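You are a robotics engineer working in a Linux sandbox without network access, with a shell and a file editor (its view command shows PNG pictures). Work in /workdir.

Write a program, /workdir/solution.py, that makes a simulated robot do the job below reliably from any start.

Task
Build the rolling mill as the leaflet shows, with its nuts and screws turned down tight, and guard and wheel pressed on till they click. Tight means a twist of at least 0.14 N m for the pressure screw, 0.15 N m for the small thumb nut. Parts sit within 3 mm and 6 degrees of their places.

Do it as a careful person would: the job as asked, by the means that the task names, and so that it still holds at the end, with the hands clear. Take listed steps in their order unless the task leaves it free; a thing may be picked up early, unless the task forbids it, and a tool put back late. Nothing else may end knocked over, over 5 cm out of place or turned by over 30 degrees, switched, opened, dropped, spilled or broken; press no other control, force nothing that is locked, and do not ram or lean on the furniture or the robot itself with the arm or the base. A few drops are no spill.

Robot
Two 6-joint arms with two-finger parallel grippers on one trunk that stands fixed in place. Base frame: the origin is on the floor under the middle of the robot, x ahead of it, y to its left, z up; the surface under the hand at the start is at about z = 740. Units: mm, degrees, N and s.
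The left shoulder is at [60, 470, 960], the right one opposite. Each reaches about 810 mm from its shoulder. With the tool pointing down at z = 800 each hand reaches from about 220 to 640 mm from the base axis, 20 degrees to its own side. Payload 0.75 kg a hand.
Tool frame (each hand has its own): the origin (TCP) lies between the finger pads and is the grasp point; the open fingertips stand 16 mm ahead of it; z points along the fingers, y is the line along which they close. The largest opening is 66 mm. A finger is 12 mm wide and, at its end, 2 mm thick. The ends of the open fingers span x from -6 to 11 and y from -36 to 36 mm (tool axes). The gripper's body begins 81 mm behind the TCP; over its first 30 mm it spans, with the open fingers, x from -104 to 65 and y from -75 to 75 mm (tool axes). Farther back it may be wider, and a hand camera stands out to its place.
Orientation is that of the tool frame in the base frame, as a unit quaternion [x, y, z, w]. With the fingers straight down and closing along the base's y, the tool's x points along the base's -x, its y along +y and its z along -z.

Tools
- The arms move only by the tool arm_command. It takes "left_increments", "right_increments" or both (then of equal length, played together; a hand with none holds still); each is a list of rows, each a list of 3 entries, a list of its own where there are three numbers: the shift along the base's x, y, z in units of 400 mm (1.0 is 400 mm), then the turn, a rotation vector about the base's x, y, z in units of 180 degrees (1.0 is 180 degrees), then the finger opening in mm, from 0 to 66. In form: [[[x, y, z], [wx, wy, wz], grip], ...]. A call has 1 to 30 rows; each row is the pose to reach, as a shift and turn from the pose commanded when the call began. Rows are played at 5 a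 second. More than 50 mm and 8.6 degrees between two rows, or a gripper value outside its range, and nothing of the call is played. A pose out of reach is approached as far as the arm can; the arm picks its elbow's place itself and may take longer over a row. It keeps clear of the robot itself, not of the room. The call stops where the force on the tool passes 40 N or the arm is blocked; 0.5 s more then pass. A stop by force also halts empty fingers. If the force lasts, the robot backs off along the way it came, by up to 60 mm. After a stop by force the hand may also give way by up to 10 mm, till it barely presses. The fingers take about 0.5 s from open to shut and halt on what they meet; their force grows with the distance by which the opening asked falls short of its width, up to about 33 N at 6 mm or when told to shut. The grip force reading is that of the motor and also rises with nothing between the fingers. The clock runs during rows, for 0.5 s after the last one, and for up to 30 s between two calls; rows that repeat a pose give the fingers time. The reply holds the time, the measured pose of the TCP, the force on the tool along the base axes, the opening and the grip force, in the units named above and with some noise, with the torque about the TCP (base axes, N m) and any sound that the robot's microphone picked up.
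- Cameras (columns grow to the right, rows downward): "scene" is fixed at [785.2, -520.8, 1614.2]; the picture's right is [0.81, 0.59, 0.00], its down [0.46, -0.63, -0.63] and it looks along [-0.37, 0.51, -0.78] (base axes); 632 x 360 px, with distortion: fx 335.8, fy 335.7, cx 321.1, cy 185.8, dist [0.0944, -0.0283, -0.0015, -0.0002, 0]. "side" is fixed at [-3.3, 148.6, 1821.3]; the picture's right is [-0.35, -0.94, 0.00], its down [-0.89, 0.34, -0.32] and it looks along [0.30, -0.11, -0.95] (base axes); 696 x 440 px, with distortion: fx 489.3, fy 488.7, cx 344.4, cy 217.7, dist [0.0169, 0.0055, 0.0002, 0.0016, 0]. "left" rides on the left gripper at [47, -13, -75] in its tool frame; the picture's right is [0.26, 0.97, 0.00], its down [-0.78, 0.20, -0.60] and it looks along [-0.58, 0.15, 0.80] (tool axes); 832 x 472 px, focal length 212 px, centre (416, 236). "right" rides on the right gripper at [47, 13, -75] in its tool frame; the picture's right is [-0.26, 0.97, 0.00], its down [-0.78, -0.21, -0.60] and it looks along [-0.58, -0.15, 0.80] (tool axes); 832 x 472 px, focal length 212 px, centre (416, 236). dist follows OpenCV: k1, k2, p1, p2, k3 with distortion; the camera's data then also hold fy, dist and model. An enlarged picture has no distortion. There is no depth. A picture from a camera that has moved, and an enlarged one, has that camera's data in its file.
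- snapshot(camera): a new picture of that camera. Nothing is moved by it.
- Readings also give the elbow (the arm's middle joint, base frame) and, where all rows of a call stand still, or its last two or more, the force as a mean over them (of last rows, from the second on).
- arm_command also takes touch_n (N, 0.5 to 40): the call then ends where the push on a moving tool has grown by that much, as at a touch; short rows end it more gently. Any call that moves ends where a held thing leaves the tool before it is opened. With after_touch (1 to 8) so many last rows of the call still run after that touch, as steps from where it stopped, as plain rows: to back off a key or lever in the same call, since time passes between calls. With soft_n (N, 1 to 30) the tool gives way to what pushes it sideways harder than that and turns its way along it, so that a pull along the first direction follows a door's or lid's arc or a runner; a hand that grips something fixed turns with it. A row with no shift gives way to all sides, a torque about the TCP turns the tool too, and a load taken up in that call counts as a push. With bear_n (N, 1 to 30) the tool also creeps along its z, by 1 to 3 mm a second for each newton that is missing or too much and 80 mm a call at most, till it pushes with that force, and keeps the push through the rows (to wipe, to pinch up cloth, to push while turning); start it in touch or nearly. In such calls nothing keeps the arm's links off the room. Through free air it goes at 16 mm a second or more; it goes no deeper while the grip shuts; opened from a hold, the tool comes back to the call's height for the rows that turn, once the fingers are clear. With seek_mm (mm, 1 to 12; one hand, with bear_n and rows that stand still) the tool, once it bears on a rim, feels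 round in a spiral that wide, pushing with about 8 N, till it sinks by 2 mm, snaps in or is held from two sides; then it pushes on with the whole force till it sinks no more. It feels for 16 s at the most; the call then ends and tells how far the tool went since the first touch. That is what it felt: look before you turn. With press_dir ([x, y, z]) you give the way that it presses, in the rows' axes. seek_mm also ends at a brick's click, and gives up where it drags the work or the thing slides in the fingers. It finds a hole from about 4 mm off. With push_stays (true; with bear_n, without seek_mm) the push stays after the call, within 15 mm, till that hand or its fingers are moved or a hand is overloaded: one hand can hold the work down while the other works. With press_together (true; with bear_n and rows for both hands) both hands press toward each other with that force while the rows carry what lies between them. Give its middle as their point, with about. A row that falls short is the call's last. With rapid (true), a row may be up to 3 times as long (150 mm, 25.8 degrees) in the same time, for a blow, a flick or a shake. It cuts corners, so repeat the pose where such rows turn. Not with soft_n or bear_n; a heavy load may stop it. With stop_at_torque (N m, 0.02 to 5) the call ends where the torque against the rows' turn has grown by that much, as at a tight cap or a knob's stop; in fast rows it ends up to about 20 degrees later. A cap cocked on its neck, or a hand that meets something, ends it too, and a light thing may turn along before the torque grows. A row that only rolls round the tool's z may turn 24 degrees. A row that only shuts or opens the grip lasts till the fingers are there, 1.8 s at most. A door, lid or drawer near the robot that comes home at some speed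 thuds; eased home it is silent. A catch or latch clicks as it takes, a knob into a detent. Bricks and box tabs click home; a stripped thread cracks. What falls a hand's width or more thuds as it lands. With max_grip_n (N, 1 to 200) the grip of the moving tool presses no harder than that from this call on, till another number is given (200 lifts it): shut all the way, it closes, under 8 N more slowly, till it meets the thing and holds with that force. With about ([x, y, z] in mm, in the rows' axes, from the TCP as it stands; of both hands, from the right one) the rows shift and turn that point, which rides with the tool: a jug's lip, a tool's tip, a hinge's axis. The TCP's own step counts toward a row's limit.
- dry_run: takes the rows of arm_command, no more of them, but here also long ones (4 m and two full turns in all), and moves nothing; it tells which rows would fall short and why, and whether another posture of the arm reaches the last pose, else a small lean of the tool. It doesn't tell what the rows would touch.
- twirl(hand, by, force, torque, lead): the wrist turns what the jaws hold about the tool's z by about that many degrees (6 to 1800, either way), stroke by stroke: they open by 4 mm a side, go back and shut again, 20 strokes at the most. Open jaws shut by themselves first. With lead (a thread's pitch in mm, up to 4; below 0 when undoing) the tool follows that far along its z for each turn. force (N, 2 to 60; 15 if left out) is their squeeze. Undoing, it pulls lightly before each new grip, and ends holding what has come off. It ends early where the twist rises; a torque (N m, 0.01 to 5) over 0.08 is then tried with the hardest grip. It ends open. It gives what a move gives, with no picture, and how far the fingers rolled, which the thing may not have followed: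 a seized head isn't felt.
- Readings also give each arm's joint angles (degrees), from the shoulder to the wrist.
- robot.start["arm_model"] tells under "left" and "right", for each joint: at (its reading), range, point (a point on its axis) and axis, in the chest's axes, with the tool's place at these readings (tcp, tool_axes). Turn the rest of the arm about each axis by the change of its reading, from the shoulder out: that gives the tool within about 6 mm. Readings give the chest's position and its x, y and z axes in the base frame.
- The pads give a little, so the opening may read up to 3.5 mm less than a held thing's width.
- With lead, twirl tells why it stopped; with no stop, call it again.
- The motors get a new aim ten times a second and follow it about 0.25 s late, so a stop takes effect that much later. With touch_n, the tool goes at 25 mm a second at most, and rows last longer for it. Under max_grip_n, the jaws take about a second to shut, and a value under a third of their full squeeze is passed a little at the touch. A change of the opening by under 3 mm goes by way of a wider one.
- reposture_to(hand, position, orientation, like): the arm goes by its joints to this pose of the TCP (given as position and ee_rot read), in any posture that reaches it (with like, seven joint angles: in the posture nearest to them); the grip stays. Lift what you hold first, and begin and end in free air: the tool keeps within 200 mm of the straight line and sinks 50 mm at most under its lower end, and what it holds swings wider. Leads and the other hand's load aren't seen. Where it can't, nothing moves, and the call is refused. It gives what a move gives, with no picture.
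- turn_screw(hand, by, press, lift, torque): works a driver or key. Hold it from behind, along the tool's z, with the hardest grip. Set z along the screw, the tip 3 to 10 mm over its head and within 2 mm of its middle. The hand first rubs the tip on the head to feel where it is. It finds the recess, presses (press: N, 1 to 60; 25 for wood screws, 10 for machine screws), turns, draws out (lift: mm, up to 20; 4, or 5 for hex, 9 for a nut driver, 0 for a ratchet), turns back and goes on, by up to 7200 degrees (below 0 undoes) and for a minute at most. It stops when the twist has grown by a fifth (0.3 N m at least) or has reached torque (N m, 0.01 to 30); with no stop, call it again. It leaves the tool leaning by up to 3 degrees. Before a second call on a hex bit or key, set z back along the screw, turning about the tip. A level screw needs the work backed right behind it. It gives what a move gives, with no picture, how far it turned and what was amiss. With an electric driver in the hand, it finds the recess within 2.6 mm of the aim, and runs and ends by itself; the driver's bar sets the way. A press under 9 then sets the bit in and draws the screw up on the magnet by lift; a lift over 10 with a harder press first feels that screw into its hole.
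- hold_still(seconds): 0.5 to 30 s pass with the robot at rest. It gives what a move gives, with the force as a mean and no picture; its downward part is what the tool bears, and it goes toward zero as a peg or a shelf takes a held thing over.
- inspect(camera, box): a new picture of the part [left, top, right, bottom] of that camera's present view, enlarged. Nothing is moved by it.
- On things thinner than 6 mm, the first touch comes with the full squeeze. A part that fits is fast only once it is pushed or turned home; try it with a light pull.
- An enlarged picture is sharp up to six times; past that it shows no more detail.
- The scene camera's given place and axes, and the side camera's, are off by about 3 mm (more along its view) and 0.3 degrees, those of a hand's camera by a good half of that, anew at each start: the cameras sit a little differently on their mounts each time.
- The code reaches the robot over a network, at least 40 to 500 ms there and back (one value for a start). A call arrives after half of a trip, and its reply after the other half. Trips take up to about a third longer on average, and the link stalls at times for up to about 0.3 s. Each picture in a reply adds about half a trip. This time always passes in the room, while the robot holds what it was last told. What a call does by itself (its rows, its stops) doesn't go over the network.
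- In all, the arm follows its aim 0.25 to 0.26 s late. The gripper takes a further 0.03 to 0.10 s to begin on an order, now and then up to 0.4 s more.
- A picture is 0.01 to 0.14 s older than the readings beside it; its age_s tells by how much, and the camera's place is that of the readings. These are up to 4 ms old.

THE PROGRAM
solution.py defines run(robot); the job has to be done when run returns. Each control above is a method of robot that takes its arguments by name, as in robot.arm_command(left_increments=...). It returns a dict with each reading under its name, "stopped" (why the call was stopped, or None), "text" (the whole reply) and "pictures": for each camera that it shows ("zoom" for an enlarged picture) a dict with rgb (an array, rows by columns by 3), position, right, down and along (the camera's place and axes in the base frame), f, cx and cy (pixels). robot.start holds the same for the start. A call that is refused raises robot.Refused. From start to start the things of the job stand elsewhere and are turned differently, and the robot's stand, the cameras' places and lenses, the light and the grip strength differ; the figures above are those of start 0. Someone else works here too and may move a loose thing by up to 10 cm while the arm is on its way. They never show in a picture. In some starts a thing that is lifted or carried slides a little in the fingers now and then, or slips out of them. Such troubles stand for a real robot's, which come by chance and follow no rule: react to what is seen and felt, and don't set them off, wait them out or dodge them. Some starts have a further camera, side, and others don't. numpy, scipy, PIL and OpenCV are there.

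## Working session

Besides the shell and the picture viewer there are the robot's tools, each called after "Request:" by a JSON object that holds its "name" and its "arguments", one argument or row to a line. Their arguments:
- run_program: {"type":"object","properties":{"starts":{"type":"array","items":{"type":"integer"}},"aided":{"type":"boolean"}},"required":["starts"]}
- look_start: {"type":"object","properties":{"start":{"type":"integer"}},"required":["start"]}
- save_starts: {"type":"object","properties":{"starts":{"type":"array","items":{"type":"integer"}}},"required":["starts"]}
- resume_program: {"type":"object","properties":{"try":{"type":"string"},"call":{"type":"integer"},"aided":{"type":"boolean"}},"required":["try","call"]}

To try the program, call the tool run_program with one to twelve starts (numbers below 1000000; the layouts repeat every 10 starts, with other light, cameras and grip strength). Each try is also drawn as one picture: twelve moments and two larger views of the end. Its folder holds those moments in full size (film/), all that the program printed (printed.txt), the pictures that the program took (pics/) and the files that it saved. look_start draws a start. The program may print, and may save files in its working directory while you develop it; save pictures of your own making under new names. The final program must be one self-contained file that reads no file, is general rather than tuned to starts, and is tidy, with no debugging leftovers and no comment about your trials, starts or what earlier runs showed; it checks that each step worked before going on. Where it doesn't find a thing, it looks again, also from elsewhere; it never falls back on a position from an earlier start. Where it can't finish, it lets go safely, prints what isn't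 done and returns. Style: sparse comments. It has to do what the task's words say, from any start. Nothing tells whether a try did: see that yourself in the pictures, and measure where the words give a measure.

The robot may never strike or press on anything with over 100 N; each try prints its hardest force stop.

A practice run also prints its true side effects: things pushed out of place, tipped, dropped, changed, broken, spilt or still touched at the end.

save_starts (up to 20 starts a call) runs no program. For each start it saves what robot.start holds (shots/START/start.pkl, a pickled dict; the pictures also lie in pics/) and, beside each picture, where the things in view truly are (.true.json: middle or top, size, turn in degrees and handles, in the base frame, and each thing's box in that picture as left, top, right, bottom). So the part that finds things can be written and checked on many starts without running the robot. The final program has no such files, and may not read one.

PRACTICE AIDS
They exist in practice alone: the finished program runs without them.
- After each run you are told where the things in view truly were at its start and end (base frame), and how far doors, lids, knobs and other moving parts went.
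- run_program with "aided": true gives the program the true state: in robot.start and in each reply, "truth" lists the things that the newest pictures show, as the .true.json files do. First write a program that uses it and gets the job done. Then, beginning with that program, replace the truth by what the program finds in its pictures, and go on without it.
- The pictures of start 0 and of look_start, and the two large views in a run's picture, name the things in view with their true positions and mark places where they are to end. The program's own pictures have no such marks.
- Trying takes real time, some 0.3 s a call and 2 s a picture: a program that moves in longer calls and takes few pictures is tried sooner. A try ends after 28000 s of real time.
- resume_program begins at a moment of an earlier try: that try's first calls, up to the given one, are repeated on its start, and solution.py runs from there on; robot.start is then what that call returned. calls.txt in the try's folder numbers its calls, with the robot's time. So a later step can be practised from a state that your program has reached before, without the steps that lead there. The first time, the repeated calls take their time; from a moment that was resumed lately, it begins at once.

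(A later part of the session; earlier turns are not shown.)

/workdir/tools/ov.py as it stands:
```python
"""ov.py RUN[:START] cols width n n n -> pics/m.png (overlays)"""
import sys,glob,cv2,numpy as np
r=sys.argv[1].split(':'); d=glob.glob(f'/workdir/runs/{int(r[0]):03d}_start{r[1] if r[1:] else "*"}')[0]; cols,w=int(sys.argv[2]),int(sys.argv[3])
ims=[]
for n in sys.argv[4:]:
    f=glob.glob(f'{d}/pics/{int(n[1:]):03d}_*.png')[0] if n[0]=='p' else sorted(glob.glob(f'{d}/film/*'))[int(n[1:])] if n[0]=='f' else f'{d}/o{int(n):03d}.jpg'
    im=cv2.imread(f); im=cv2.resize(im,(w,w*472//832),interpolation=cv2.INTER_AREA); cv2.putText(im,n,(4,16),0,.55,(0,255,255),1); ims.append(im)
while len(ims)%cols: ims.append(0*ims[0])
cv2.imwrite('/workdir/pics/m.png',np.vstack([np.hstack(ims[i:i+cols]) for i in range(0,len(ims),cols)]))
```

```bash
cd /workdir && cat /tmp/x.txt; W=330 tools/L 29 | tail -60
```

```text
def say(arm,what):
    log(what,arm.reply['clock'],arm.q,arm.gap,arm.force,arm.reply[arm.name+'_torque'],step_between(arm.goal,arm.pose),'|',arm.reply['stopped'],'|',' '.join(l for l in arm.reply['text'].split('\n') if not re.match('(left|right)[_ ]|chest|clock',l)))
f.persist(f.fit,STEPS[7][1])
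seat=STEPS[8][2]; load=f.fetch(seat); arm=load.arm
twin,opening,early=f.hover(load,seat); tool,way=f.aim(load,seat,twin); log('hold',load.hold[:3,3])
arm.creep(shift(-way*(seat.entry+2))@tool,way,load.hold[:3,3]); arm.line(shift(way*5)@arm.goal,3,rest=2); say(arm,f'on {step_between(tool,arm.pose)}')
for k in range(4):
    arm.read(f.robot.twirl(hand=arm.name,by=360 if k<2 else 1800,force=15,torque=0.2,lead=1.0)); say(arm,f'twirl {step_between(tool,arm.pose)}')
    show(arm.close_up(NUT.shape,sc.frame@seat.short(7),12),[(NUT.shape,sc.frame@seat.pose)])
route yoke 1.85 right seat 282.00
 examine yoke 0.86 [0.89 0.93 0. 1. ] [-0.46 -0.64 0.01 2.24 2.22 -5.25]
pick right yoke [ 401.02 -113.66 748.83] cost 0.01 1.44 0.39 tilt 9.71 open 32.00 20 askew 0
 held yoke 0.82 0.75 [ 0.68 -0. 0.22 0.16 0.36 -0.36] 19.60
 engage yoke before [-0.28 0.12 -0.32 0.48 -1.13 29.04] in 7.51 of 9 [-0.29 0.12 -0.19 -0.75 0.09 19.44] [1.9 2.3 5. ]
 in yoke early 0.00 [-0.28 0.02 -0.18 -0.77 -0.14 1.38] [1.7 4.5 9.7]
seated yoke 0.89 0.97 [ 0.38 0.44 -0.18 0.58 -0.74 0.09]
route nut 1.26 right seat 326.10
 examine nut 0.85 [0.85 0.98 0. 1. ] [-1.23 1.41 2.94 -1.62 -5.9 -4.16]
pick right nut [ 409.23 -487.91 750.2 ] cost 0.00 1.27 0.00 tilt 2.45 open 33.80 21.80 askew 0
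 held nut 0.87 0.79 [-0.18 -0.58 0.06 -0.2 0.78 -0.05] 22.00
hold [-0.96 0.73 18.33]
on [ 0.13 0.15 -0.07 -0.75 0.15 10.84] 359.90 [61.62 31.78 74.57 0.97 73.91 -2.92] 22.00 [2. 2.3 4.6] [-0.34, 0.21, 0.05] [ 0.13 0.15 -0.07 -0.79 0.21 0.84] | None | 
twirl [ -1.73 -0.7 -150.6 -0.34 0.05 11.24] 400.10 [ 61.6 32.02 74.08 0.9 74.5 147.63] 21.80 [3.1 4.5 2.8] [-0.04, 0.17, 0.04] [ -1.73 -0.7 -150.6 -0.39 0.11 1.24] | the arm has no room for the strokes | fingers rolled: 249.0 strokes: 6 stopped: the arm has no room for the strokes
twirl [ -1.94 -0.65 -150.03 -0.64 0.56 13.33] 459.20 [ 61.6 32.02 73.66 1.04 75.01 147.03] 34.50 [4.2 7.3 2.6] [-0.32, 0.15, 0.03] [ -1.94 -0.65 -150.03 -0.68 0.62 3.33] | None | fingers rolled: 271.0 strokes: 7
twirl [ -2.51 -1.2 -148.81 -0.33 0.15 13.63] 525.10 [ 61.54 32.39 72.98 1.05 75.92 145.76] 34.80 [ 0.6 -1.6 0. ] [-0.01, -0.01, 0.0] [ -2.51 -1.2 -148.81 -0.37 0.22 3.63] | None | fingers rolled: 360.0 strokes: 7
twirl [ -2.67 -1.65 -173.6 -0.53 0.75 13.13] 562.40 [ 61.6 32.51 72.87 1.05 75.91 170.61] 22.00 [0.1 0.6 0.2] [0.02, 0.02, 0.07] [ -2.67 -1.65 -173.6 -0.57 0.82 3.13] | the arm has no room for the strokes | fingers rolled: 103.0 strokes: 4 stopped: the arm has no room for the strokes
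SAVED end clock 562.40 call 253
```

```bash
cd /workdir && cat src/00_head.py src/30_arm.py
```

```text
"""Builds the rolling mill with two arms and their hand cameras (mm, degrees, N)."""
import collections
import copy
import functools
import itertools
import re

import cv2
import numpy as np
from scipy.optimize import least_squares
from scipy.spatial import ConvexHull, Delaunay, KDTree
from scipy.spatial.transform import Rotation

TABLE = 740.0
X, Y, Z = np.eye(3)
SIGNS = (1, -1)
norm = np.linalg.norm


class Trouble(Exception):
    """A step did not work out."""


# ---------------------------------------------------------------- poses

def turn(axis, degrees):
    """Rotation about an axis as a 4x4 pose; a stack of them for an array of angles."""
    angles = np.radians(np.asarray(degrees, float))[..., None, None]
    k = np.zeros((4, 4))
    k[:3, :3] = np.cross(np.eye(3), unit(axis))
    return np.eye(4) + np.sin(angles) * k + (1 - np.cos(angles)) * (k @ k)


def shift(*offset):
    offset = np.asarray(offset[0] if len(offset) == 1 else offset, float)
    T = np.tile(np.eye(4), offset.shape[:-1] + (1, 1))
    T[..., :3, 3] = offset
    return T


def placed(T, position):
    T = np.array(T)
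    T[..., :3, 3] = position
    return T


def inv(T):
    return np.linalg.inv(T)


def unit(v):
    v = np.asarray(v, float)
    return v / (norm(v, axis=-1, keepdims=True) + 1e-12)


def apply(T, points):
    moved = np.asarray(points, float) @ np.swapaxes(T[..., :3, :3], -1, -2)
    return moved + (T[..., None, :3, 3] if np.ndim(points) > 1 else T[..., :3, 3])


def angle(a, b):
    return np.degrees(np.arccos(np.clip((unit(a) * unit(b)).sum(-1), -1, 1)))


def swing(a, b):
    """The shortest rotation that takes direction a to b."""
    axis = np.cross(a, b)
    if norm(axis) < 1e-9:
        axis = np.cross(a, X if abs(unit(a)[0]) < 0.9 else Y)
    return turn(axis, angle(a, b))


def heading(T):
    return np.degrees(np.arctan2(T[1, 0], T[0, 0]))


def nudged(T, step, pivot=(0, 0, 0)):
    """T turned by step[:3] about its own point pivot and shifted by step[3:], in outer axes."""
    centre = apply(T, pivot)
    return shift(centre + step[3:]) @ turn(step[:3], norm(step[:3])) @ shift(-centre) @ T


def step_between(A, B, pivot=(0, 0, 0)):
    rotation = Rotation.from_matrix((B @ inv(A))[..., :3, :3]).as_rotvec(degrees=True)
    return np.concatenate([rotation, apply(B, pivot) - apply(A, pivot)], -1)


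def blend(A, B, count):
    step = step_between(A, B)
    return np.array([nudged(A, step * k / count) for k in range(1, count + 1)])


DOWN = turn(Y, 180)


# ---------------------------------------------------------------- arms

UPPER, FORE, HAND = np.hypot(60, 300), 300.0, 200.0
CRANK = np.degrees(np.arctan2(60, 300))
LOWEST = np.array([-100, -60, 18, -160, 8, -173])
HIGHEST = np.array([110, 69.5, 160, 160, 125, 173])
OPEN = 66
# The robot's own platform lies behind this x and under this z; these points of a hand must keep out of it.
PLATFORM = 205, 843
HULL = np.concatenate([grid((-7, 11), 36, (16, 16), 99), grid(37, 57, (-50, -50), 120),
                       grid((-102, 38), 13, (-97, -97), 70), grid(20, 63, (-80, -80), 130),
                       grid(28, 28, (-200, -140), 99)])


def stiction(q):
    """How far a soft joint's command must lie ahead of it before it moves."""
    return np.array([0.13, 0.85 + 0.47 * np.sin(np.radians(q[1] + CRANK)), 0.44, 0.12, 0.23, 0.17])


def sag(q):
    return np.array([0, 0.9 + 0.9 * np.sin(np.radians(q[1] + CRANK)), 0.35, 0, 0, 0])


def lead(q, slack):
    return slack * stiction(q) - sag(q)


def send(moves, rest=0, **options):
    """Plays the commands of one arm or of both together; False if they are cut short."""
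    count = max(map(len, moves.values())) + rest
    for chunk in np.array_split(np.arange(count), -(-count // 21)):
        rows = {arm.name + '_increments': arm.rows(np.take(aims, chunk, 0, mode='clip')) for arm, aims in moves.items()}
        reply = next(iter(moves)).robot.arm_command(**rows, **options)
        for arm in moves:
            arm.read(reply)
            trace(arm, 'play', len(chunk))  # DEV
        if reply['stopped']:
            for arm in moves:
                arm.halted()
        if reply['stopped'] or 'out of reach' in reply['text']:
            return False
    return True


class Arm:
    """Joint vectors are as read; poses are true ones, with the joints' offsets taken in."""

    def __init__(self, robot, name):
        self.robot, self.name = robot, name
        self.sign = 1 if name == 'right' else -1
        self.shoulder = np.array([60, -470 * self.sign, 960.0])
        self.errors = np.zeros(12)
        self.read(robot.start)
        self.given_mount = inv(self.fk(self.q)) @ camera_pose(robot.start['pictures'][name])
        self.grip, self.table_hue = OPEN, None
        self.slack, self.trim = np.zeros(6), np.zeros(6)
        self.want, self.aim = self.q, self.q - (0, 0.45, 0.18, 0, 0.07, 0)

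    def fk(self, q):
        q = np.moveaxis(np.asarray(q), -1, 0)
        s = self.sign
        return (shift(self.shoulder) @ turn(Z, s * q[0]) @ turn(Y, q[1]) @ shift(60, 0, 300)
                @ turn(Y, q[2]) @ shift(0, 0, FORE) @ turn(Z, s * q[3]) @ turn(Y, q[4])
                @ turn(Z, s * q[5]) @ shift(0, 0, HAND))

    def wrist(self, T):
        return T[..., :3, 3] - HAND * T[..., :3, 2] - self.shoulder

    def ik(self, T):
        x, y, z = np.moveaxis(self.wrist(T), -1, 0)
        d = np.sqrt(x * x + y * y + z * z)
        bearing, lean = np.degrees([np.arctan2(y, x), np.arctan2(np.hypot(x, y), z)])
        upper, fore = (lean + s * np.degrees(np.arccos(np.clip((a * a + d * d - b * b) / (2 * a * d), -1, 1)))
                       for s, a, b in ((-1, UPPER, FORE), (1, FORE, UPPER)))
        M = turn(Y, -fore) @ turn(Z, -bearing) @ T
        roll, bend, spin = np.degrees([np.arctan2(M[..., 1, 2], M[..., 0, 2]),
                                       np.arccos(np.clip(M[..., 2, 2], -1, 1)),
                                       np.arctan2(M[..., 2, 1], -M[..., 2, 0])])
        s = self.sign
        return np.stack([s * bearing, upper - CRANK, fore - upper + CRANK, s * roll, bend, s * spin], -1)

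    def joints(self, T):
        return self.ik(T) - self.errors[:6]

    def strain(self, T, reserve=4):
        """What a pose costs: rising toward a stretched arm, infinite without that reserve in each joint."""
        stretch = np.maximum(norm(self.wrist(T), axis=-1) - 555, 0)
        near = stretch < 44 - 1.5 * reserve
        q, cost = self.joints(T[near]), np.full(near.shape, np.inf)
        bent = (np.maximum(35 - q[:, 4], 0) / 15) ** 2 + (q[:, 3] / 90) ** 2 + (q[:, 5] / 150) ** 4
        able = ((q > LOWEST + reserve) & (q < HIGHEST - reserve)).all(1)
        low = able & (T[near][:, 0, 3] < 400) & (T[near][:, 2, 3] < 900)
        able[low] = ~(apply(self.fk(q[low]), HULL)[..., ::2] < PLATFORM).all(2).any(1)
        cost[near] = np.where(able, (stretch[near] / 22) ** 2 + bent, np.inf)
        return cost

    def true_poses(self, q, errors=None):
        """The tool's pose and the camera's."""
        errors = self.errors if errors is None else errors
        tool = self.fk(q + errors[:6])
        return tool, tool @ nudged(self.given_mount, errors[6:])

    @property
    def pose(self):
        return self.fk(self.q + self.errors[:6])

    @property
    def goal(self):
        return self.fk(self.want + self.errors[:6])

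    def read(self, reply):
        T = shift(reply[self.name + '_position'])
        T[:3, :3] = Rotation.from_quat(reply[self.name + '_ee_rot']).as_matrix()
        self.q, self.gap = self.ik(T), reply[self.name + '_finger_gap']
        self.force, self.reply = np.array(reply[self.name + '_ft_force']), reply

    def aims(self, path):
        """The commands for some joint vectors: each joint is led by its stiction the way that it moves."""
        aims = [self.aim]
        for q in path:
            self.slack = np.clip(self.slack + (q - self.want) / 0.12, -1, 1)
            self.want = np.array(q)
            aim = np.clip(self.want + self.trim + lead(q, self.slack), LOWEST, HIGHEST)
            step = step_between(self.fk(aims[-1]), self.fk(aim))
            count = int(max(norm(step[:3]) / 8.2, norm(step[3:]) / 47)) + 1
            aims += list(np.linspace(aims[-1], aim, count + 1)[1:])
        return aims[1:]

    def rows(self, aims):
        steps = step_between(self.fk(self.aim), self.fk(aims))
        self.aim = aims[-1]
        return [[(s[3:] / 400).tolist(), (s[:3] / 180).tolist(), float(self.grip)] for s in steps]

    def halted(self):
        """After a stop, the robot's command is the pose that it reads."""
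        self.aim, self.want, self.trim = self.q, self.q, np.zeros(6)
        self.slack = np.clip(sag(self.q) / stiction(self.q), -1, 1)

    def play(self, path, rest=0, **options):
        return send({self: self.aims(path)}, rest, **options)

    def settle(self, anyhow=False):
        """In free air: where the arm has come to rest well off its goal, its command is set anew."""
        miss = step_between(self.goal, self.pose)
        if anyhow or norm(miss[:3]) > 3 or norm(miss[3:]) > 12:
            self.aim = np.clip(self.want + lead(self.want, self.slack), LOWEST, HIGHEST)
            T = self.fk(self.aim)
            try:
                self.read(self.robot.reposture_to(
                    hand=self.name, position=T[:3, 3].tolist(), like=list(self.reply[self.name + '_joint angles']),
                    orientation=Rotation.from_matrix(T[:3, :3]).as_quat().tolist()))
            except self.robot.Refused as refusal:
                raise Trouble(f'the {self.name} arm cannot go there: {refusal}') from None
            log('  settle', miss, step_between(self.goal, self.pose), self.reply['clock'])  # DEV

    def slopes(self, pivot):
        """How the pose, about a point of the tool, changes with each joint."""
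        return step_between(self.pose, self.fk(self.q + self.errors[:6] + np.eye(6) * 0.1), pivot).T * 10

    def straight(self, A, B, pace=20.0):
        step = step_between(A, B)
        return self.joints(blend(A, B, int(max(norm(step[:3]) / 6, norm(step[3:]) / pace)) + 1))

    def line(self, T, pace=20.0, rest=0, **options):
        return self.play(self.straight(self.goal, T, pace), rest, **options)

    def sweep(self, A, B):
        """Joint vectors from A to B, with a soft start and end."""
        path = np.linspace(self.joints(A), self.joints(B), 41)
        steps = step_between(self.fk(path[:-1]), self.fk(path[1:]))
        rows = np.maximum(norm(steps[:, :3], axis=1) / 7.2, norm(steps[:, 3:], axis=1) / 38)
        rows = np.r_[0, np.cumsum(rows)]
        speeds = np.minimum(0.35 + 0.35 * np.arange(int(rows[-1]) + 3), 1)
        at = np.cumsum(np.minimum(speeds, speeds[::-1]))
        return np.transpose([np.interp(at / at[-1] * rows[-1], rows, q) for q in path.T])

    def raised(self, T, z):
        """T lifted to z, and drawn toward the shoulder as far as the reach demands."""
        T = shift(0, 0, max(z - T[2, 3], 0)) @ T
        wrist = self.wrist(T)
        room = np.sqrt(max(max(585, min(norm(wrist), 590)) ** 2 - wrist[2] ** 2, 0))
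        return shift(*unit(wrist[:2]) * min(room - norm(wrist[:2]), 0), 0) @ T

    def steer(self, way, pivot):
        """Trims, in free air, for what the soft joints fall short by; sideways with the light wrist."""
        slopes, across = self.slopes(pivot)[3:], np.eye(3) - np.outer(way, way)
        short = self.want - self.q
        change = short * (0.35, 0.35, 0.35, 0, 0, 0.7)
        sideways = across @ slopes[:, 3:5]
        change[3:5] = 0.7 * np.linalg.solve(sideways.T @ sideways + np.eye(2), sideways.T @ slopes @ (short - change))
        self.trim = self.trim + change

    def creep(self, T, way, pivot=(0, 0, 0), stride=5.0):
        """Goes to T in short strides, steering before each; False where it meets something."""
        for pose in blend(self.goal, T, int(norm(step_between(self.goal, T)[3:]) / stride) + 1):
            lag = step_between(self.pose, self.goal, pivot)[3:] @ way
            self.steer(way, pivot)
            if not self.play([self.joints(pose)], rest=1):
                return False
            log('    creep', step_between(self.goal, self.pose, pivot), self.force)  # DEV
            if step_between(self.pose, self.goal, pivot)[3:] @ way > max(lag + 2.5, 4.2):
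                return False
        return True

    def relax(self):
        """Takes the strain off the joints where they stand."""
        self.want, self.slack, self.trim = self.q, np.zeros(6), np.zeros(6)
        self.play([self.q], rest=1)

    def jaws(self, opening):
        self.grip = float(np.clip(opening, 0, OPEN))
        send({self: [self.aim]})

    def snapshot(self):
        return View(self.robot.snapshot(camera=self.name)['pictures'][self.name], self)

    def zoom(self, pixels):
        """An enlarged picture of what the given pixels of the whole view span."""
        low, high = np.clip(pixels.min(0), 0, (832, 472)), np.clip(pixels.max(0), 0, (832, 472))
        size = np.array([832, 472]) * np.clip(((high - low) / (832, 472)).max(), 1 / 6, 0.9)
        corner = np.clip((low + high - size) / 2, 0, (832, 472) - size)
        box = [int(v) for v in (*corner, *(corner + size))]
        return View(self.robot.inspect(camera=self.name, box=box)['pictures']['zoom'], self)

    def pixels(self, points):
        local = apply(inv(self.true_poses(self.q)[1]), points)
        return np.array([416, 236]) + 212 * local[:, :2] / np.maximum(local[:, 2:], 5)

    def sees(self, points):
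        tool, camera = self.true_poses(self.q)
        hidden = finger_shape(round(self.gap)).hides(apply(inv(tool), points), apply(inv(tool), camera[:3, 3]))
        return ~hidden & (abs(self.pixels(points) - (416, 236)) < (410, 230)).all(1)

    def close_up(self, shape, T, margin=4.0):
        corners = apply(T, shape.corners)
        pixels = self.pixels(corners)
        slack = margin * 212 / norm(corners.mean(0) - self.true_poses(self.q)[1][:3, 3]) + 2
        return self.zoom(np.r_[pixels - slack, pixels + slack])

    def viewpoints(self, point, distance):
        """Tool poses that have the point in the open part of the camera's view."""
        attitudes = (turn(Z, np.arange(0, 360, 20))[:, None, None] @ turn(Y, [1, 12, 24, 36, 48])[:, None]
                     @ DOWN @ turn(Z, np.arange(0, 360, 30))).reshape(-1, 4, 4)
        return shift(point) @ attitudes @ shift(-self.given_mount[:3, 3] - distance * unit((-0.08, 0, 1)))
```

```bash
cd /workdir && cat src/60_work.py
```

```text
# ---------------------------------------------------------------- handling

class Load:
    """A part in a hand; hold is its pose in the tool's axes."""

    def __init__(self, arm, part, hold, width):
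        self.arm, self.part, self.hold, self.width = arm, part, hold, width
        self.kind, self.shape = part.kind, part.kind.shape

    @property
    def pose(self):
        return self.arm.pose @ self.hold

    @property
    def points(self):
        return apply(self.hold, self.shape.corners)

    @property
    def held(self):
        return -5 < self.arm.gap - self.width < 2.5

    def check(self):
        if not self.held:
            raise Trouble(f'the {self.kind.name} is not in the fingers')

    def measure(self, others):
        """Finds how the part really sits between the pads: it may have slid or swung there."""
        self.check()
        view = self.arm.close_up(self.shape, self.pose, 7)
        axes = np.kron(np.eye(2), view.tool[:3, :3])
        prior = axes @ np.diag(np.array([0.7, 4, 0.7, 3, 1, 2.5]) ** -2) @ axes.T
        fit = Fit(self.shape, self.pose, [view], 4, others, prior)
        if fit.score < 0.85 * self.kind.clearest:
            for slant, (x, z) in itertools.product((0, 9, -9, 20, -20), ((0, 0), (0, 6), (6, 2), (-6, 2))):
                rival = Fit(self.shape, view.tool @ shift(x, 0, z) @ turn(Y, slant) @ self.hold, [view], 5, others, prior)
                fit = rival if rival.score > fit.score + 0.04 and rival.seen > 0.8 * fit.seen else fit
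        log('  held', self.kind.name, fit.score, fit.seen, step_between(self.hold, inv(view.tool) @ fit.pose, self.shape.centre), self.arm.gap)  # DEV
        show(view, [(self.shape, fit.pose)], others)  # DEV
        self.hold = inv(view.tool) @ fit.pose


class Fitter:
    def __init__(self, robot):
        self.robot, self.scene = robot, Scene(robot)
        self.planner, self.load = Planner(self.scene), None
        _F.append(self)  # DEV

    def standoff(self, arm, tool, terrain, distance=45):
        """A pose behind the given one from which the open hand can look at the work."""
        for rise in range(0, 100, 10):
            T = arm.raised(tool @ shift(0, 0, -distance), tool[2, 3] - distance * tool[2, 2] + rise)
            if terrain.room(T, hand_points(OPEN), 10) > 8:
                break
        return T

    def pick(self, arm, part, onward):
        """Grasps and lifts a part, by the grasp that suits both where it lies and the onward costs."""
        scene, kind = self.scene, part.kind
        grasps, widths, poor = kind.grasps
        seen_from = None
        for _ in range(4):
            terrain, pose = scene.terrain([part]), scene.bedded(part)
            holds = pickings(arm, kind, pose, terrain)
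            if seen_from is not None:
                near = pickings(arm, kind, pose, terrain, near=seen_from)
                holds = near if (near.cost + poor + onward).min() < (holds.cost + poor + onward).min() + 2.5 else holds
            k = (holds.cost + poor + onward).argmin()
            if (holds.cost + onward)[k] == np.inf:
                raise Trouble(f'there is no grasp for the {kind.name}')
            tool = part.pose @ inv(pose) @ holds.tool[k]
            if seen_from is not None and near is holds:
                break
            scene.travel(arm, self.standoff(arm, tool, scene.terrain()), opening=OPEN, rest=3)
            if not scene.examine(arm, part):
                scene.lose(part)
                raise Trouble(f'the {kind.name} is not where it was')
            scene.review(arm, part)
            seen_from = tool
        log('pick', arm.name, kind.name, part.middle, 'cost', holds.cost[k], poor[k], onward[k], 'tilt', angle(tool[:3, 2], -Z), 'open', holds.opening[k], widths[k], 'askew', holds.askew)  # DEV
        way = tool[:3, 2]
        depth = 16 - apply(inv(tool) @ part.pose, kind.shape.corners)[:, 2].min()
        arm.grip = holds.opening[k]
        arm.line(shift(-way * (min(depth, 22) + 12)) @ tool, 10, rest=2)
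        if not arm.creep(tool, way, (0, 0, 10), 7):
            raise Trouble(f'the hand met something by the {kind.name}')
        load = Load(arm, part, inv(arm.pose) @ about(tool[:3, 3], turn(Z, holds.askew)) @ part.pose, widths[k])
        load.hold = shift(0, -(inv(arm.pose) @ tool)[1, 3], 0) @ load.hold
        arm.jaws(0)
        log('  gap', arm.gap, arm.force)  # DEV
        if not load.held:
            self.let_go(arm, holds.opening[k])
            raise Trouble(f'the fingers have missed the {kind.name}')
        self.load = load
        arm.line(shift(0, 0, 40) @ arm.goal, 10)
        load.check()
        return load

    def let_go(self, arm, opening, back=35, way=None):
        arm.jaws(opening)
        self.load = None
        arm.line(shift(-back * (arm.goal[:3, 2] if way is None else way)) @ arm.goal, 9, rest=2)

    def set_down(self, load, pose):
        arm, part, scene = load.arm, load.part, self.scene
        terrain = scene.terrain([part])
        for height in (22, 14):
            holds = Holds(arm, load.kind, pose, terrain, load=load)
            if holds.cost[0] == np.inf:
                raise Trouble(f'the {load.kind.name} cannot be put down as it is held')
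            if height > 20:
                scene.travel(arm, shift(0, 0, height) @ holds.tool[0], load.points, terrain, rest=3)
                load.measure(scene.things([part], boards=False))
        arm.line(shift(0, 0, height) @ holds.tool[0], 8, rest=1)
        if arm.creep(shift(0, 0, 3) @ holds.tool[0], -Z, load.hold[:3, 3], 6):
            arm.line(shift(0, 0, -6) @ arm.goal, 3, rest=1)
        log('set down', load.kind.name, step_between(holds.tool[0], arm.pose), arm.force)  # DEV
        if arm.pose[2, 3] > holds.tool[0, 2, 3] + 7:
            raise Trouble(f'something is in the way of putting the {load.kind.name} down')
        load.check()
        part.pose = load.pose
        self.let_go(arm, holds.opening[0])
        arm.jaws(OPEN)
        if not scene.examine(arm, part, 8):
            scene.lose(part)
            scene.track()

    def hover(self, load, seat):
        """Carries a part to just short of its seat; the seat's twin that it takes, and how it is let go."""
        arm, scene = load.arm, self.scene
        terrain = scene.terrain([load.part])
        for _ in range(3):
            holds, before = self.planner.at_seat(arm, seat, terrain, load=load), load.hold
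            if holds.cost[0] == np.inf:
                break
            T = scene.frame @ seat.short(seat.travel + 18) @ holds.twin[0] @ inv(load.hold)
            scene.travel(arm, T, load.points, terrain, rest=3)
            load.measure(scene.things([load.part], boards=False))
            if norm(step_between(before, load.hold, load.shape.centre)) < 6:
                return holds.twin[0], holds.opening[0], holds.early[0]
        raise Trouble(f'the {load.kind.name} cannot be fitted as it is held')

    def aim(self, load, seat, twin):
        """Measures part and frame in one camera; the tool's pose with the part seated, and the way in."""
        scene, arm = self.scene, load.arm
        load.part.pose = load.pose
        fit = scene.sight_frame(arm, apply(seat.short(seat.entry - 5), load.shape.centre * (1, 1, 0) + grid(28, 40, 12, 99)))
        if fit.score < 0.35:
            raise Trouble('the frame is not where it was')
        return fit.pose @ seat.pose @ twin @ inv(load.hold), fit.pose[:3, :3] @ seat.way

    def engage(self, load, seat, twin, depth):
        """Brings the part to its seat's mouth and in by depth; tries again where it lands on the rim."""
        arm = load.arm
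        before = None  # DEV
        for _ in range(5):
            tool, way = self.aim(load, seat, twin)
            if arm.creep(shift(-way * (seat.entry + 2)) @ tool, way, load.hold[:3, 3]):
                before = step_between(tool, arm.pose, load.hold[:3, 3])  # DEV
                arm.line(shift(way * (depth + 2)) @ arm.goal, 3, rest=1)
            left = (tool[:3, 3] - arm.pose[:3, 3]) @ way
            log('  engage', seat.kind.name, 'before', before, 'in', seat.entry - left, 'of', depth, step_between(tool, arm.pose, load.hold[:3, 3]), arm.force)  # DEV
            if seat.entry - left > depth - 4:
                return tool, way
            arm.line(shift(-way * (max(left, seat.entry) + 14)) @ tool, 6, rest=3)
            load.measure(self.scene.things([load.part], boards=False))
        raise Trouble(f'the {seat.kind.name} does not go in')

    def insert(self, load, seat):
        arm, part = load.arm, load.part
        twin, opening, early = self.hover(load, seat)
        tool, way = self.engage(load, seat, twin, min(9, seat.entry - early))
        arm.line(shift(way * (2 - early if not early else -early)) @ tool, 6, rest=2)
        log('  in', seat.kind.name, 'early', early, step_between(tool, arm.pose, load.hold[:3, 3]), arm.force)  # DEV
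        load.check()
        self.let_go(arm, opening, min(seat.travel, 60) + 20, way)
        part.seat, part.quality = seat.pose @ twin, 2
        arm.jaws(OPEN)
        self.seated(arm, part)

    def seated(self, arm, part):
        scene = self.scene
        frame = scene.sight_frame(arm, apply(part.seat, part.kind.shape.centre + grid(30, 40, 20, 99))).pose
        others = [(FRAME, frame)] + [(p.kind.shape, frame @ p.seat) for p in scene.parts if p.seat is not None and p is not part]
        view = arm.close_up(part.kind.shape, frame @ part.seat, 8)
        fit = Fit(part.kind.shape, frame @ part.seat, [view], 4, others)
        show(view, [(part.kind.shape, fit.pose)], others)  # DEV
        log('seated', part.kind.name, fit.score, fit.seen, step_between(part.seat, inv(frame) @ fit.pose, part.kind.shape.centre))  # DEV

    def fetch(self, seat):
        """Brings a part for the seat into a hand that can fit it."""
        scene, planner = self.scene, self.planner
        for _ in range(6):
            if all(part.seat is not None for part in scene.parts if part.kind is seat.kind):
                scene.seek([seat.kind])
            loose = [part for part in scene.parts if part.kind is seat.kind and part.seat is None]
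            routes = [(*planner.route(part, seat), part) for part in loose]
            cost, arm, end, part = min(routes, key=lambda route: route[0], default=(np.inf,) * 4)
            if cost == np.inf:
                raise Trouble(f'there is no way to bring a {seat.kind.name} to its place')
            terrain = scene.terrain([part])
            log('route', seat.kind.name, cost, arm.name, 'seat' if end is seat else end[:3, 3], arm.reply['clock'])  # DEV
            if end is seat:
                return self.pick(arm, part, planner.at_seat(arm, seat, terrain).cost)
            self.set_down(self.pick(arm, part, Holds(arm, part.kind, end, terrain).cost), end)
        raise Trouble(f'the {seat.kind.name} could not be brought to its place')

    def recover(self):
        """Gets the hand clear and empty after some trouble, and finds what has gone astray."""
        scene, load = self.scene, self.load
        if load and not load.held:
            load.part.pose = load.pose
            scene.lose(load.part)
            load = self.load = None
        if scene.busy:
            arm = scene.busy
            arm.line(arm.raised(arm.goal, min(arm.goal[2, 3] + 40, TABLE + 260)), 10, rest=3)
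            arm.settle(anyhow=True)
        if load:
            self.put_aside(load)
        scene.track()

    def put_aside(self, load):
        terrain = self.scene.terrain([load.part])
        stops = self.planner.stops(load.kind, terrain)
        costs = [Holds(load.arm, load.kind, T, terrain, load=load).cost[0] + norm((T - load.pose)[:3, 3]) / 100 for T in stops]
        if min(costs, default=np.inf) == np.inf:
            raise Trouble(f'there is no place to put the {load.kind.name} down')
        self.set_down(load, stops[np.argmin(costs)])

    def persist(self, step, *details):
        """Does a step, anew each time that it goes wrong."""
        for attempt in range(8):
            try:
                if attempt:
                    self.recover()
                return step(*details)
            except Trouble as trouble:
                log('TROUBLE', trouble)  # DEV
                last = trouble
        raise last

    def fit(self, seat):
        self.insert(self.fetch(seat), seat)

    def bring_frame_near(self):
        scene = self.scene
        for _ in range(5):
            haul = self.planner.haul()
            if haul is None:
                return
            for part in haul.in_way:
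                seat = next(seat for step in STEPS for seat in step if seat.kind is part.kind)
                cost, arm, end = self.planner.route(part, seat, haul)
                if cost == np.inf:
                    raise Trouble(f'the {part.kind.name} cannot be moved out of the way')
                self.set_down(self.pick(arm, part, Holds(arm, part.kind, end, scene.terrain([part])).cost), end)
            self.haul(haul)

    def haul(self, haul):
        """Both hands take a post and slide the frame along the table: it is too heavy for one."""
        scene = self.scene
        hands = sorted(zip(scene.arms, haul.grips), key=lambda hand: hand[0] is not scene.busy)
        for arm, grip in hands:
            scene.busy = arm
            scene.travel(arm, self.standoff(arm, scene.frame @ grip, scene.terrain()), opening=OPEN, rest=3)
            tool = scene.sight_frame(arm, grip[:3, 3] + grid(45, 45, 40, 99)).pose @ grip
            arm.grip = 44
            arm.line(tool @ shift(0, 0, -38), 10, rest=2)
            if not arm.creep(tool, tool[:3, 2], stride=11):
                raise Trouble('the hand met something by the frame')
            arm.jaws(0)
            log('  gap', arm.gap, arm.force)  # DEV
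        frames = blend(scene.frame, haul.end, int(norm(step_between(scene.frame, haul.end) / [3, 3, 3, 5, 5, 5])) + 1)
        paths = {arm: arm.joints(frames @ inv(scene.frame) @ arm.goal) for arm in scene.arms}
        for chunk in np.array_split(np.arange(len(frames)), len(frames) // 5 + 1):
            done = send({arm: arm.aims(paths[arm][chunk]) for arm in scene.arms})
            log('   haul', *[(step_between(arm.goal, arm.pose), arm.force, arm.gap) for arm in scene.arms])  # DEV
            if not done:
                break
        for arm in scene.arms:
            arm.relax()
        guess = levelled(arm.pose @ inv(haul.grips[1]))
        for arm, _ in hands:
            self.let_go(arm, 44, 45)
        scene.park(hands[0][0])
        scene.busy = arm
        arm.jaws(OPEN)
        scene.refind_frame(arm, [guess, haul.end])
```

```bash
cd /workdir && cat src/50_plan.py src/14_kinds.py
```

```text
# ---------------------------------------------------------------- planning

class Seat:
    """A part's place on the frame. It goes in along way: over travel, the last entry of it guided."""

    def __init__(self, kind, pose, travel, entry, early=0, way=-Z):
        self.kind, self.pose, self.way = kind, pose, way
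        self.travel, self.entry, self.early = travel, entry, early

    def short(self, distance):
        return shift(-self.way * distance) @ self.pose


CHEEKS = 45.5, -45.5
STEPS = [[Seat(HALF, shift(x, 0, 44), 70, 70, early=18) for x in CHEEKS],
         [Seat(LONG, shift(0, 0, 60), 71, 14)],
         [Seat(DOUBLE, shift(x, 0, 60), 54, 54, early=12) for x in CHEEKS],
         [Seat(SHORT, shift(0, 0, 93.2), 38, 14)],
         [Seat(HALF, shift(x, 0, 109.2) @ UPENDED, 21, 21, early=12) for x in CHEEKS],
         [Seat(FEED, shift(0, 58 * side, 16), 20, 20) for side in SIGNS],
         [Seat(GUARD, shift(-70.6, 0, 16), 96, 10)],
         [Seat(YOKE, shift(x, 0, 114), 27, 27, early=8) for x in CHEEKS],
         [Seat(NUT, shift(x, 34 * side, 128), 13, 13) for x in CHEEKS for side in SIGNS],
         [Seat(SCREW, shift(x, 0, 109.2), 22.3, 22.3) for x in CHEEKS],
         [Seat(WHEEL, shift(83, 0, 60), 15, 15, way=-X)]]

TRANSFER = 7.0
# How much wider than the part the jaws open, the margin that they then keep sideways and below, and the cost.
LEEWAYS = (12, 4, 2, 0.0), (8, 2, 1.3, 1.5), (5, 1, 0.9, 4.0), (4, 0, -2.5, 12.0)


def crowding(terrain, tools, width, leeways):
    """The cost of what stands round each tool pose, and how far the jaws may open there."""
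    cost, opening, left = np.full(len(tools), np.inf), np.zeros(len(tools)), np.arange(len(tools))
    left = left[terrain.room(tools, BODY_POINTS, 4 * leeways[-1][1] + 1) > leeways[-1][2] + 3]
    tight = 2.0 * (terrain.room(tools[left], BODY_POINTS, 12) < 10)
    for spare, margin, below, price in leeways[::-1]:
        gap = min(width + spare, OPEN)
        fits = terrain.room(tools[left], finger_skin(gap), margin) > below
        left, tight = left[fits], tight[fits]
        cost[left], opening[left] = price + tight, gap
    return cost, opening


class Holds:
    """For each grasp of a part at some pose: what it costs an arm, and the best of its twin tool poses.

    With a load, its own grasp is the only one, and may use up the reserves that planning keeps.
    Askew, the hand comes turned by that much, and the part follows as the jaws shut.
    """

    def __init__(self, arm, kind, pose, terrain, back=40 * Z, early=0, every=1, near=None, load=None, askew=0):
        grasps, widths = (column[::every] for column in kind.grasps[:2])
        if load:
            grasps, widths = inv(load.hold)[None], np.array([load.width])
        tools = pose @ kind.twins[:, None] @ grasps
        cost = np.where(tools[..., 2, 2] < (0.1 if load else -0.1), np.maximum(tools[..., 2, 2] + 0.6, 0) * 6, np.inf)
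        if askew:
            tools = placed(turn(Z, askew) @ tools, tools[..., :3, 3])
            cost += np.where(abs(tools[..., 2, 1]) < 0.25, 3 + abs(askew) / 5, np.inf)
            widths = np.minimum(widths + 20, OPEN - 5)
        if near is not None:
            cost[((tools[..., :3, :3] * near[:3, :3]).sum((2, 3)) < 2.85)] = np.inf
        for offset in (0 * back, back):
            able = cost < np.inf
            cost[able] += arm.strain(shift(offset) @ tools[able], 0 if load else 4) / 2
        if len(cost) > 8 and not load:
            cost[cost > np.sort(cost, 0)[7]] = np.inf
        if askew:
            able = np.nonzero(cost < np.inf)
            fingers = (inv(pose) @ tools[able] @ shift(np.outer(side * (widths[able[1]] + 5) / 2, Y)) for side in SIGNS)
            near, far = (kind.shape.distance(apply(T, FINGER_POINTS[:150] * (1, side, 1))).min(1)
                         for side, T in zip(SIGNS, fingers))
            tools[able] = tools[able] @ shift(np.outer((far - near) / 2, Y))
            cost[able] += np.where(near + far > 4, 0, np.inf)
        room, opening, short = np.full(cost.shape, np.inf), np.zeros(cost.shape), np.zeros(cost.shape)
        for width, distance in itertools.product(np.unique(widths), np.linspace(0, early, early // 3 + 1)):
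            able = np.nonzero((cost < np.inf) & (widths == width) & (room > distance / 4))
            price, gap = crowding(terrain, shift(unit(back) * distance) @ tools[able], width, LEEWAYS[:3 + bool(load)])
            better = price + distance / 4 < room[able]
            at = tuple(index[better] for index in able)
            room[at], opening[at], short[at] = price[better] + distance / 4, gap[better], distance
        best = np.argmin(cost + room, 0), np.arange(len(grasps))
        self.twin, self.askew = kind.twins[best[0]], askew
        self.cost, self.tool, self.opening, self.early = (cost + room)[best], tools[best], opening[best], short[best]


def pickings(arm, kind, pose, terrain, **options):
    """The holds to pick a part up with: square on, unless those are poor."""
    holds = [Holds(arm, kind, pose, terrain, **options)]
    if holds[0].cost.min() > 7 and norm(pose[:3, 3] - arm.shoulder) < 860:
        holds += [Holds(arm, kind, pose, terrain, askew=askew, **options) for askew in (12, -12, 21, -21, 30, -30, 40, -40)]
    return min(holds, key=lambda holds: holds.cost.min())


class Planner:
    def __init__(self, scene):
        self.scene = scene

    def at_seat(self, arm, seat, terrain, frame=None, every=1, load=None):
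        frame = self.scene.frame if frame is None else frame
        if seat.kind in (NUT, SCREW):
            holds = Holds(arm, seat.kind, frame @ seat.short(seat.entry / 2), terrain, 25 * Z, 0, every, load=load)
            holds.cost[holds.tool[:, 2, 2] > (-0.985 if load else -0.999)] = np.inf
            return holds
        back = -frame[:3, :3] @ seat.way * (seat.travel + 20)
        return Holds(arm, seat.kind, frame @ seat.pose, terrain, back, seat.early, every, load=load)

    def free_spots(self, kind, terrain, avoid=None):
        """A few places on the bare table, spread over the ground that the arms reach."""
        points = CELLS[::3, ::3].reshape(-1, 2)
        radius = kind.shape.radius
        room = sum((terrain.height(points, int(radius) + margin) < TABLE + height).astype(int)
                   for margin, height in ((3, 1), (10, 1), (25, 20), (45, 50), (75, 90)))
        able = ((terrain.height(points, int(radius) + 3) < TABLE + 1)
                & (sample(self.scene.inland, points) > radius + 20))
        if avoid is not None:
            able &= KDTree(avoid[:, :2]).query(points)[0] > radius + 25
            able &= Delaunay(avoid[avoid[:, 2] < TABLE + 1, :2]).find_simplex(points) < 0
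        points, room = points[able], room[able]
        reach = np.transpose([norm(points - arm.shoulder[:2], axis=1) for arm in self.scene.arms])
        wishes = (520, 520), (470, 630), (630, 470), (545, 620), (620, 545), (440, 1100), (1100, 440)
        picks = {np.argmin((np.maximum(reach - wish, 0) ** 2).sum(1) / 900 - 2 * room
                           + np.abs(reach - 450).min(1) / 100) for wish in wishes if len(points)}
        return points[sorted(picks)]

    def stops(self, kind, terrain, avoid=None):
        """Poses in which a part can be set down on its way."""
        return [resting(kind.shape, turn(Z, yaw) @ rest, spot)
                for spot in self.free_spots(kind, terrain, avoid)
                for rest, yaws in kind.rests[:kind.steady] for yaw in range(0, yaws, 30)]

    def route(self, part, seat, haul=None):
        """The cost of taking a part to its seat, the arm for the first leg, and where that leg ends.

        With a haul of the frame to come, the first leg ends on the table and clear of that haul.
        """
        kind, arms, terrain = part.kind, self.scene.arms, self.scene.terrain([part])
        pose = self.scene.bedded(part)
        poor, best, site = kind.grasps[2], (np.inf, None, None), (terrain, None)
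        if haul is None:
            best = min(((np.min(pickings(arm, kind, pose, terrain).cost + poor + self.at_seat(arm, seat, *site).cost),
                         arm, seat) for arm in arms), key=lambda route: route[0])
            if best[0] < TRANSFER + 4:
                return best
            stops = self.stops(kind, terrain)
        else:
            site = Terrain(self.scene.backdrop, []), haul.end
            swept = np.r_[haul.swept, apply(haul.end, FRAME_RIM * 1.3)]
            stops = self.stops(kind, terrain, swept[swept[:, 2] < TABLE + 2 * kind.shape.radius + 15])
        if not stops:
            return best
        every = len(poor) // 350 * 2 + 1
        poor = poor[::every]
        start = np.array([pickings(arm, kind, pose, terrain, every=every).cost + poor for arm in arms])
        end = np.array([self.at_seat(arm, seat, *site, every).cost + poor for arm in arms])
        halts = np.array([[Holds(arm, kind, T, terrain, every=every).cost for arm in arms] for T in stops])
        to_go = (halts + end).min((1, 2)) + TRANSFER
        onward = (halts + to_go[:, None, None]).min(0) + poor
        to_go = np.minimum(to_go, (halts + onward).min((1, 2)) + TRANSFER)
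        totals = (halts + start).min(2) + np.minimum(to_go, np.inf if haul is None else 50)[:, None]
        stop, arm = np.unravel_index(totals.argmin(), totals.shape)
        return (totals.min(), arms[arm], stops[stop]) if totals.min() < best[0] else best


# ---------------------------------------------------------------- kinds of parts

class Kind:
    """rests: (attitude, the yaw within which it looks different); twins: turns that change nothing."""

    def __init__(self, name, count, shape, colour, rests, twins, pinches, balance=None, steady=4):
        self.name, self.count, self.shape, self.colour = name, count, shape, colour
        self.rests, self.steady, self.twins, self.pinches = rests, steady, np.array(twins), pinches
        self.balance = shape.centre if balance is None else np.array(balance)
        self.clearest = 0.65 if 'roller' in name or name == 'wheel' else 0.85

    def attitudes(self, leaning=False):
        if leaning:
            leans = [turn(axis, 24) for axis in (X, Y, -X, -Y)]
            return np.concatenate([turn(Z, np.arange(0, 360, 15)) @ lean @ rest
                                   for rest, yaw in self.rests for lean in leans[:max(yaw // 90, 1)]])
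        return np.concatenate([turn(Z, np.arange(0, yaw, 12)) @ rest for rest, yaw in self.rests])

    def grasps(self):
        """Tool poses in the part's axes, their widths, and how poor a hold each gives."""
        pad, found = grid(5.5, (0, 0), (-9, 15.5), 1.8), []
        for axis, width, centres in self.pinches:
            across = np.roll(axis, 1)
            start = np.eye(4)
            start[:3, :3] = np.c_[np.cross(axis, across), axis, across]
            skin = [pad + (0, side * (width / 2 - 0.7), 0) for side in SIGNS]
            for centre, slant in itertools.product(centres, range(0, 360, 10)):
                G = shift(centre) @ turn(axis, slant) @ start
                poses = G @ shift(np.outer(np.arange(-62, 4, 2.0), Z))
                touch = np.logical_and(*(self.shape.distance(apply(poses, side)) < 0 for side in skin))
                entry = touch.any(1).argmax()
                for k in entry + np.array([2, 3, 4, 6, 9]):
                    if k >= len(poses) or touch[k].sum() < 10:
                        continue
                    fingers = apply(poses[k], hand_points(width + 3))
                    if self.shape.distance(fingers).min() > 0.3:
                        lever = norm(np.cross(apply(poses[k], pad[touch[k]].mean(0)) - self.balance, axis))
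                        cost = 30 / touch[k].sum() + lever * self.shape.radius / 1200
                        found += [(poses[k] @ turn(Z, spin), width, cost) for spin in (0, 180)]
        return [np.array(column) for column in zip(*found)]


def about(point, T):
    return shift(point) @ T @ shift(-np.array(point))


UPRIGHT, UPENDED, ON_SIDE, ON_END = np.eye(4), turn(X, 180), turn(Y, 90), turn(X, 90)
HALF_TURNS = turn(Z, [0, 180])
SPINS = np.arange(0, 360, 15)

HALF = Kind('half bearing', 4, bearing_shape(16, [16]), 'copper',
            [(UPRIGHT, 180), (UPENDED, 180), (ON_SIDE, 360), (ON_END, 360)], HALF_TURNS,
            [(X, 25, [(0, 0, 4.5), (0, 13, 8)]), (Y, 42, [(0, 0, 8)]), (Z, 16, [(0, 13, 8)])])
DOUBLE = Kind('double bearing', 2, bearing_shape(33.2, [0, 33.2]), 'brass',
              [(UPRIGHT, 180), (ON_SIDE, 180), (ON_END, 180)],
              [*HALF_TURNS, *about((0, 0, 16.6), UPENDED @ HALF_TURNS)],
              [(X, 25, [(0, 0, 16.6), (0, 13, 24), (0, -13, 24)]), (Y, 42, [(0, 0, 16.6)]),
               (Z, 33.2, [(0, 13, 16.6)])])
LONG, SHORT = (Kind(name + ' roller', 1, shape, 'grey', [(UPRIGHT, 360)], turn(X, SPINS),
                    [(Y, 32, [(-7, 0, 0)])], (-7, 0, 0))
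               for name, shape in (('long', roller_shape(73, stub=True)), ('short', roller_shape(60))))
FEED = Kind('feed table', 2, feed_shape(), 'grey',
            [(UPRIGHT, 180), (UPENDED, 180), (turn(Y, 74.9), 360), (turn(X, 59.1), 360)], HALF_TURNS,
            [(X, 43.8, [(0, y, 60.5) for y in (0, 18, 34)]), (X, 13.9, [(0, 0, 35)]), (Y, 13.9, [(0, 0, 35)])],
            (0, 0, 50), steady=2)
GUARD = Kind('guard', 1, guard_shape(), 'brass',
             [(UPRIGHT, 360), (ON_SIDE, 360), (turn(Y, -90), 360), (ON_END, 360), (turn(X, -90), 360)], [UPRIGHT],
             [(Y, 49, [(0, 0, z) for z in (90, 75, 50)]), (X, 20.4, [(0, y, z) for y in (22, -22) for z in (92, 70)])])
YOKE = Kind('yoke', 2, yoke_shape(), 'grey', [(UPRIGHT, 180), (ON_END, 360), (turn(X, 175), 180), (ON_SIDE, 360)],
            HALF_TURNS, [(X, 20, [(0, y, 7) for y in (0, 18, 34)]), (Z, 14, [(0, y, 7) for y in (22, 36)])], steady=2)
NUT = Kind('nut', 4, nut_shape(), 'brass', [(UPRIGHT, 1), (UPENDED, 1), (ON_END, 360), (turn(X, 52), 360)],
           turn(Z, SPINS), [(Y, 21.8, [(0, 0, 10)])], (0, 0, 9), steady=3)
SCREW = Kind('pressure screw', 2, screw_shape(), 'grey', [(UPRIGHT, 1), (UPENDED, 1), (turn(X, 76.8), 360)],
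             turn(Z, SPINS), [(Y, 29.4, [(0, 0, 53.6)])], (0, 0, 45), steady=2)
WHEEL = Kind('wheel', 1, wheel_shape(), 'red', [(UPRIGHT, 360), (ON_SIDE, 1), (turn(Y, -90), 1)],
             turn(X, SPINS), [(X, 12.2, [(0, 0, 30)])], (0, 0, 0), steady=0)
KINDS = LONG, SHORT, FEED, GUARD, WHEEL, YOKE, SCREW, DOUBLE, HALF, NUT
```

```bash
cd /workdir && ls runs/029*/ runs/029*/pics | tail -40; tail -12 runs/029*/calls.txt; cat runs/029*/printed.txt | tail -30 | cut -c1-250
```

```text
solution.py
trace.pkl

runs/029_start25/pics:
231_left.json
231_left.png
234_zoom.json
234_zoom.png
235_right.json
235_right.png
246_zoom.json
246_zoom.png
247_right.json
247_right.png
248_zoom.json
248_zoom.png
259_right.json
259_right.png
260_zoom.json
260_zoom.png
261_zoom.json
261_zoom.png
265_zoom.json
265_zoom.png
266_right.json
266_right.png
277_zoom.json
277_zoom.png
278_right.json
278_right.png
279_zoom.json
279_zoom.png
287_zoom.json
287_zoom.png
290_zoom.json
290_zoom.png
293_zoom.json
293_zoom.png
296_zoom.json
296_zoom.png
242 356.1 s arm_command
243 357.3 s arm_command
244 358.4 s arm_command
245 359.9 s arm_command
246 400.1 s twirl
247 400.3 s inspect
248 459.2 s twirl
249 459.3 s inspect
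250 525.1 s twirl
251 525.2 s inspect
252 562.4 s twirl
253 562.5 s inspect
```

```bash
cd /workdir && python3 tools/ov.py 29 2 700 p287 p290 p293 p296 && grep -i -A12 "truly\|went" runs/029_start25/*.txt | head -40 | cut -c1-200; ls runs/029_start25
```

```text
calls.txt
end.pkl
film
film.png
log.txt
o001.jpg
o002.jpg
o003.jpg
o004.jpg
o005.jpg
o006.jpg
o007.jpg
o008.jpg
o009.jpg
o010.jpg
o011.jpg
o012.jpg
o013.jpg
o014.jpg
o015.jpg
pics
printed.txt
solution.py
trace.pkl
```

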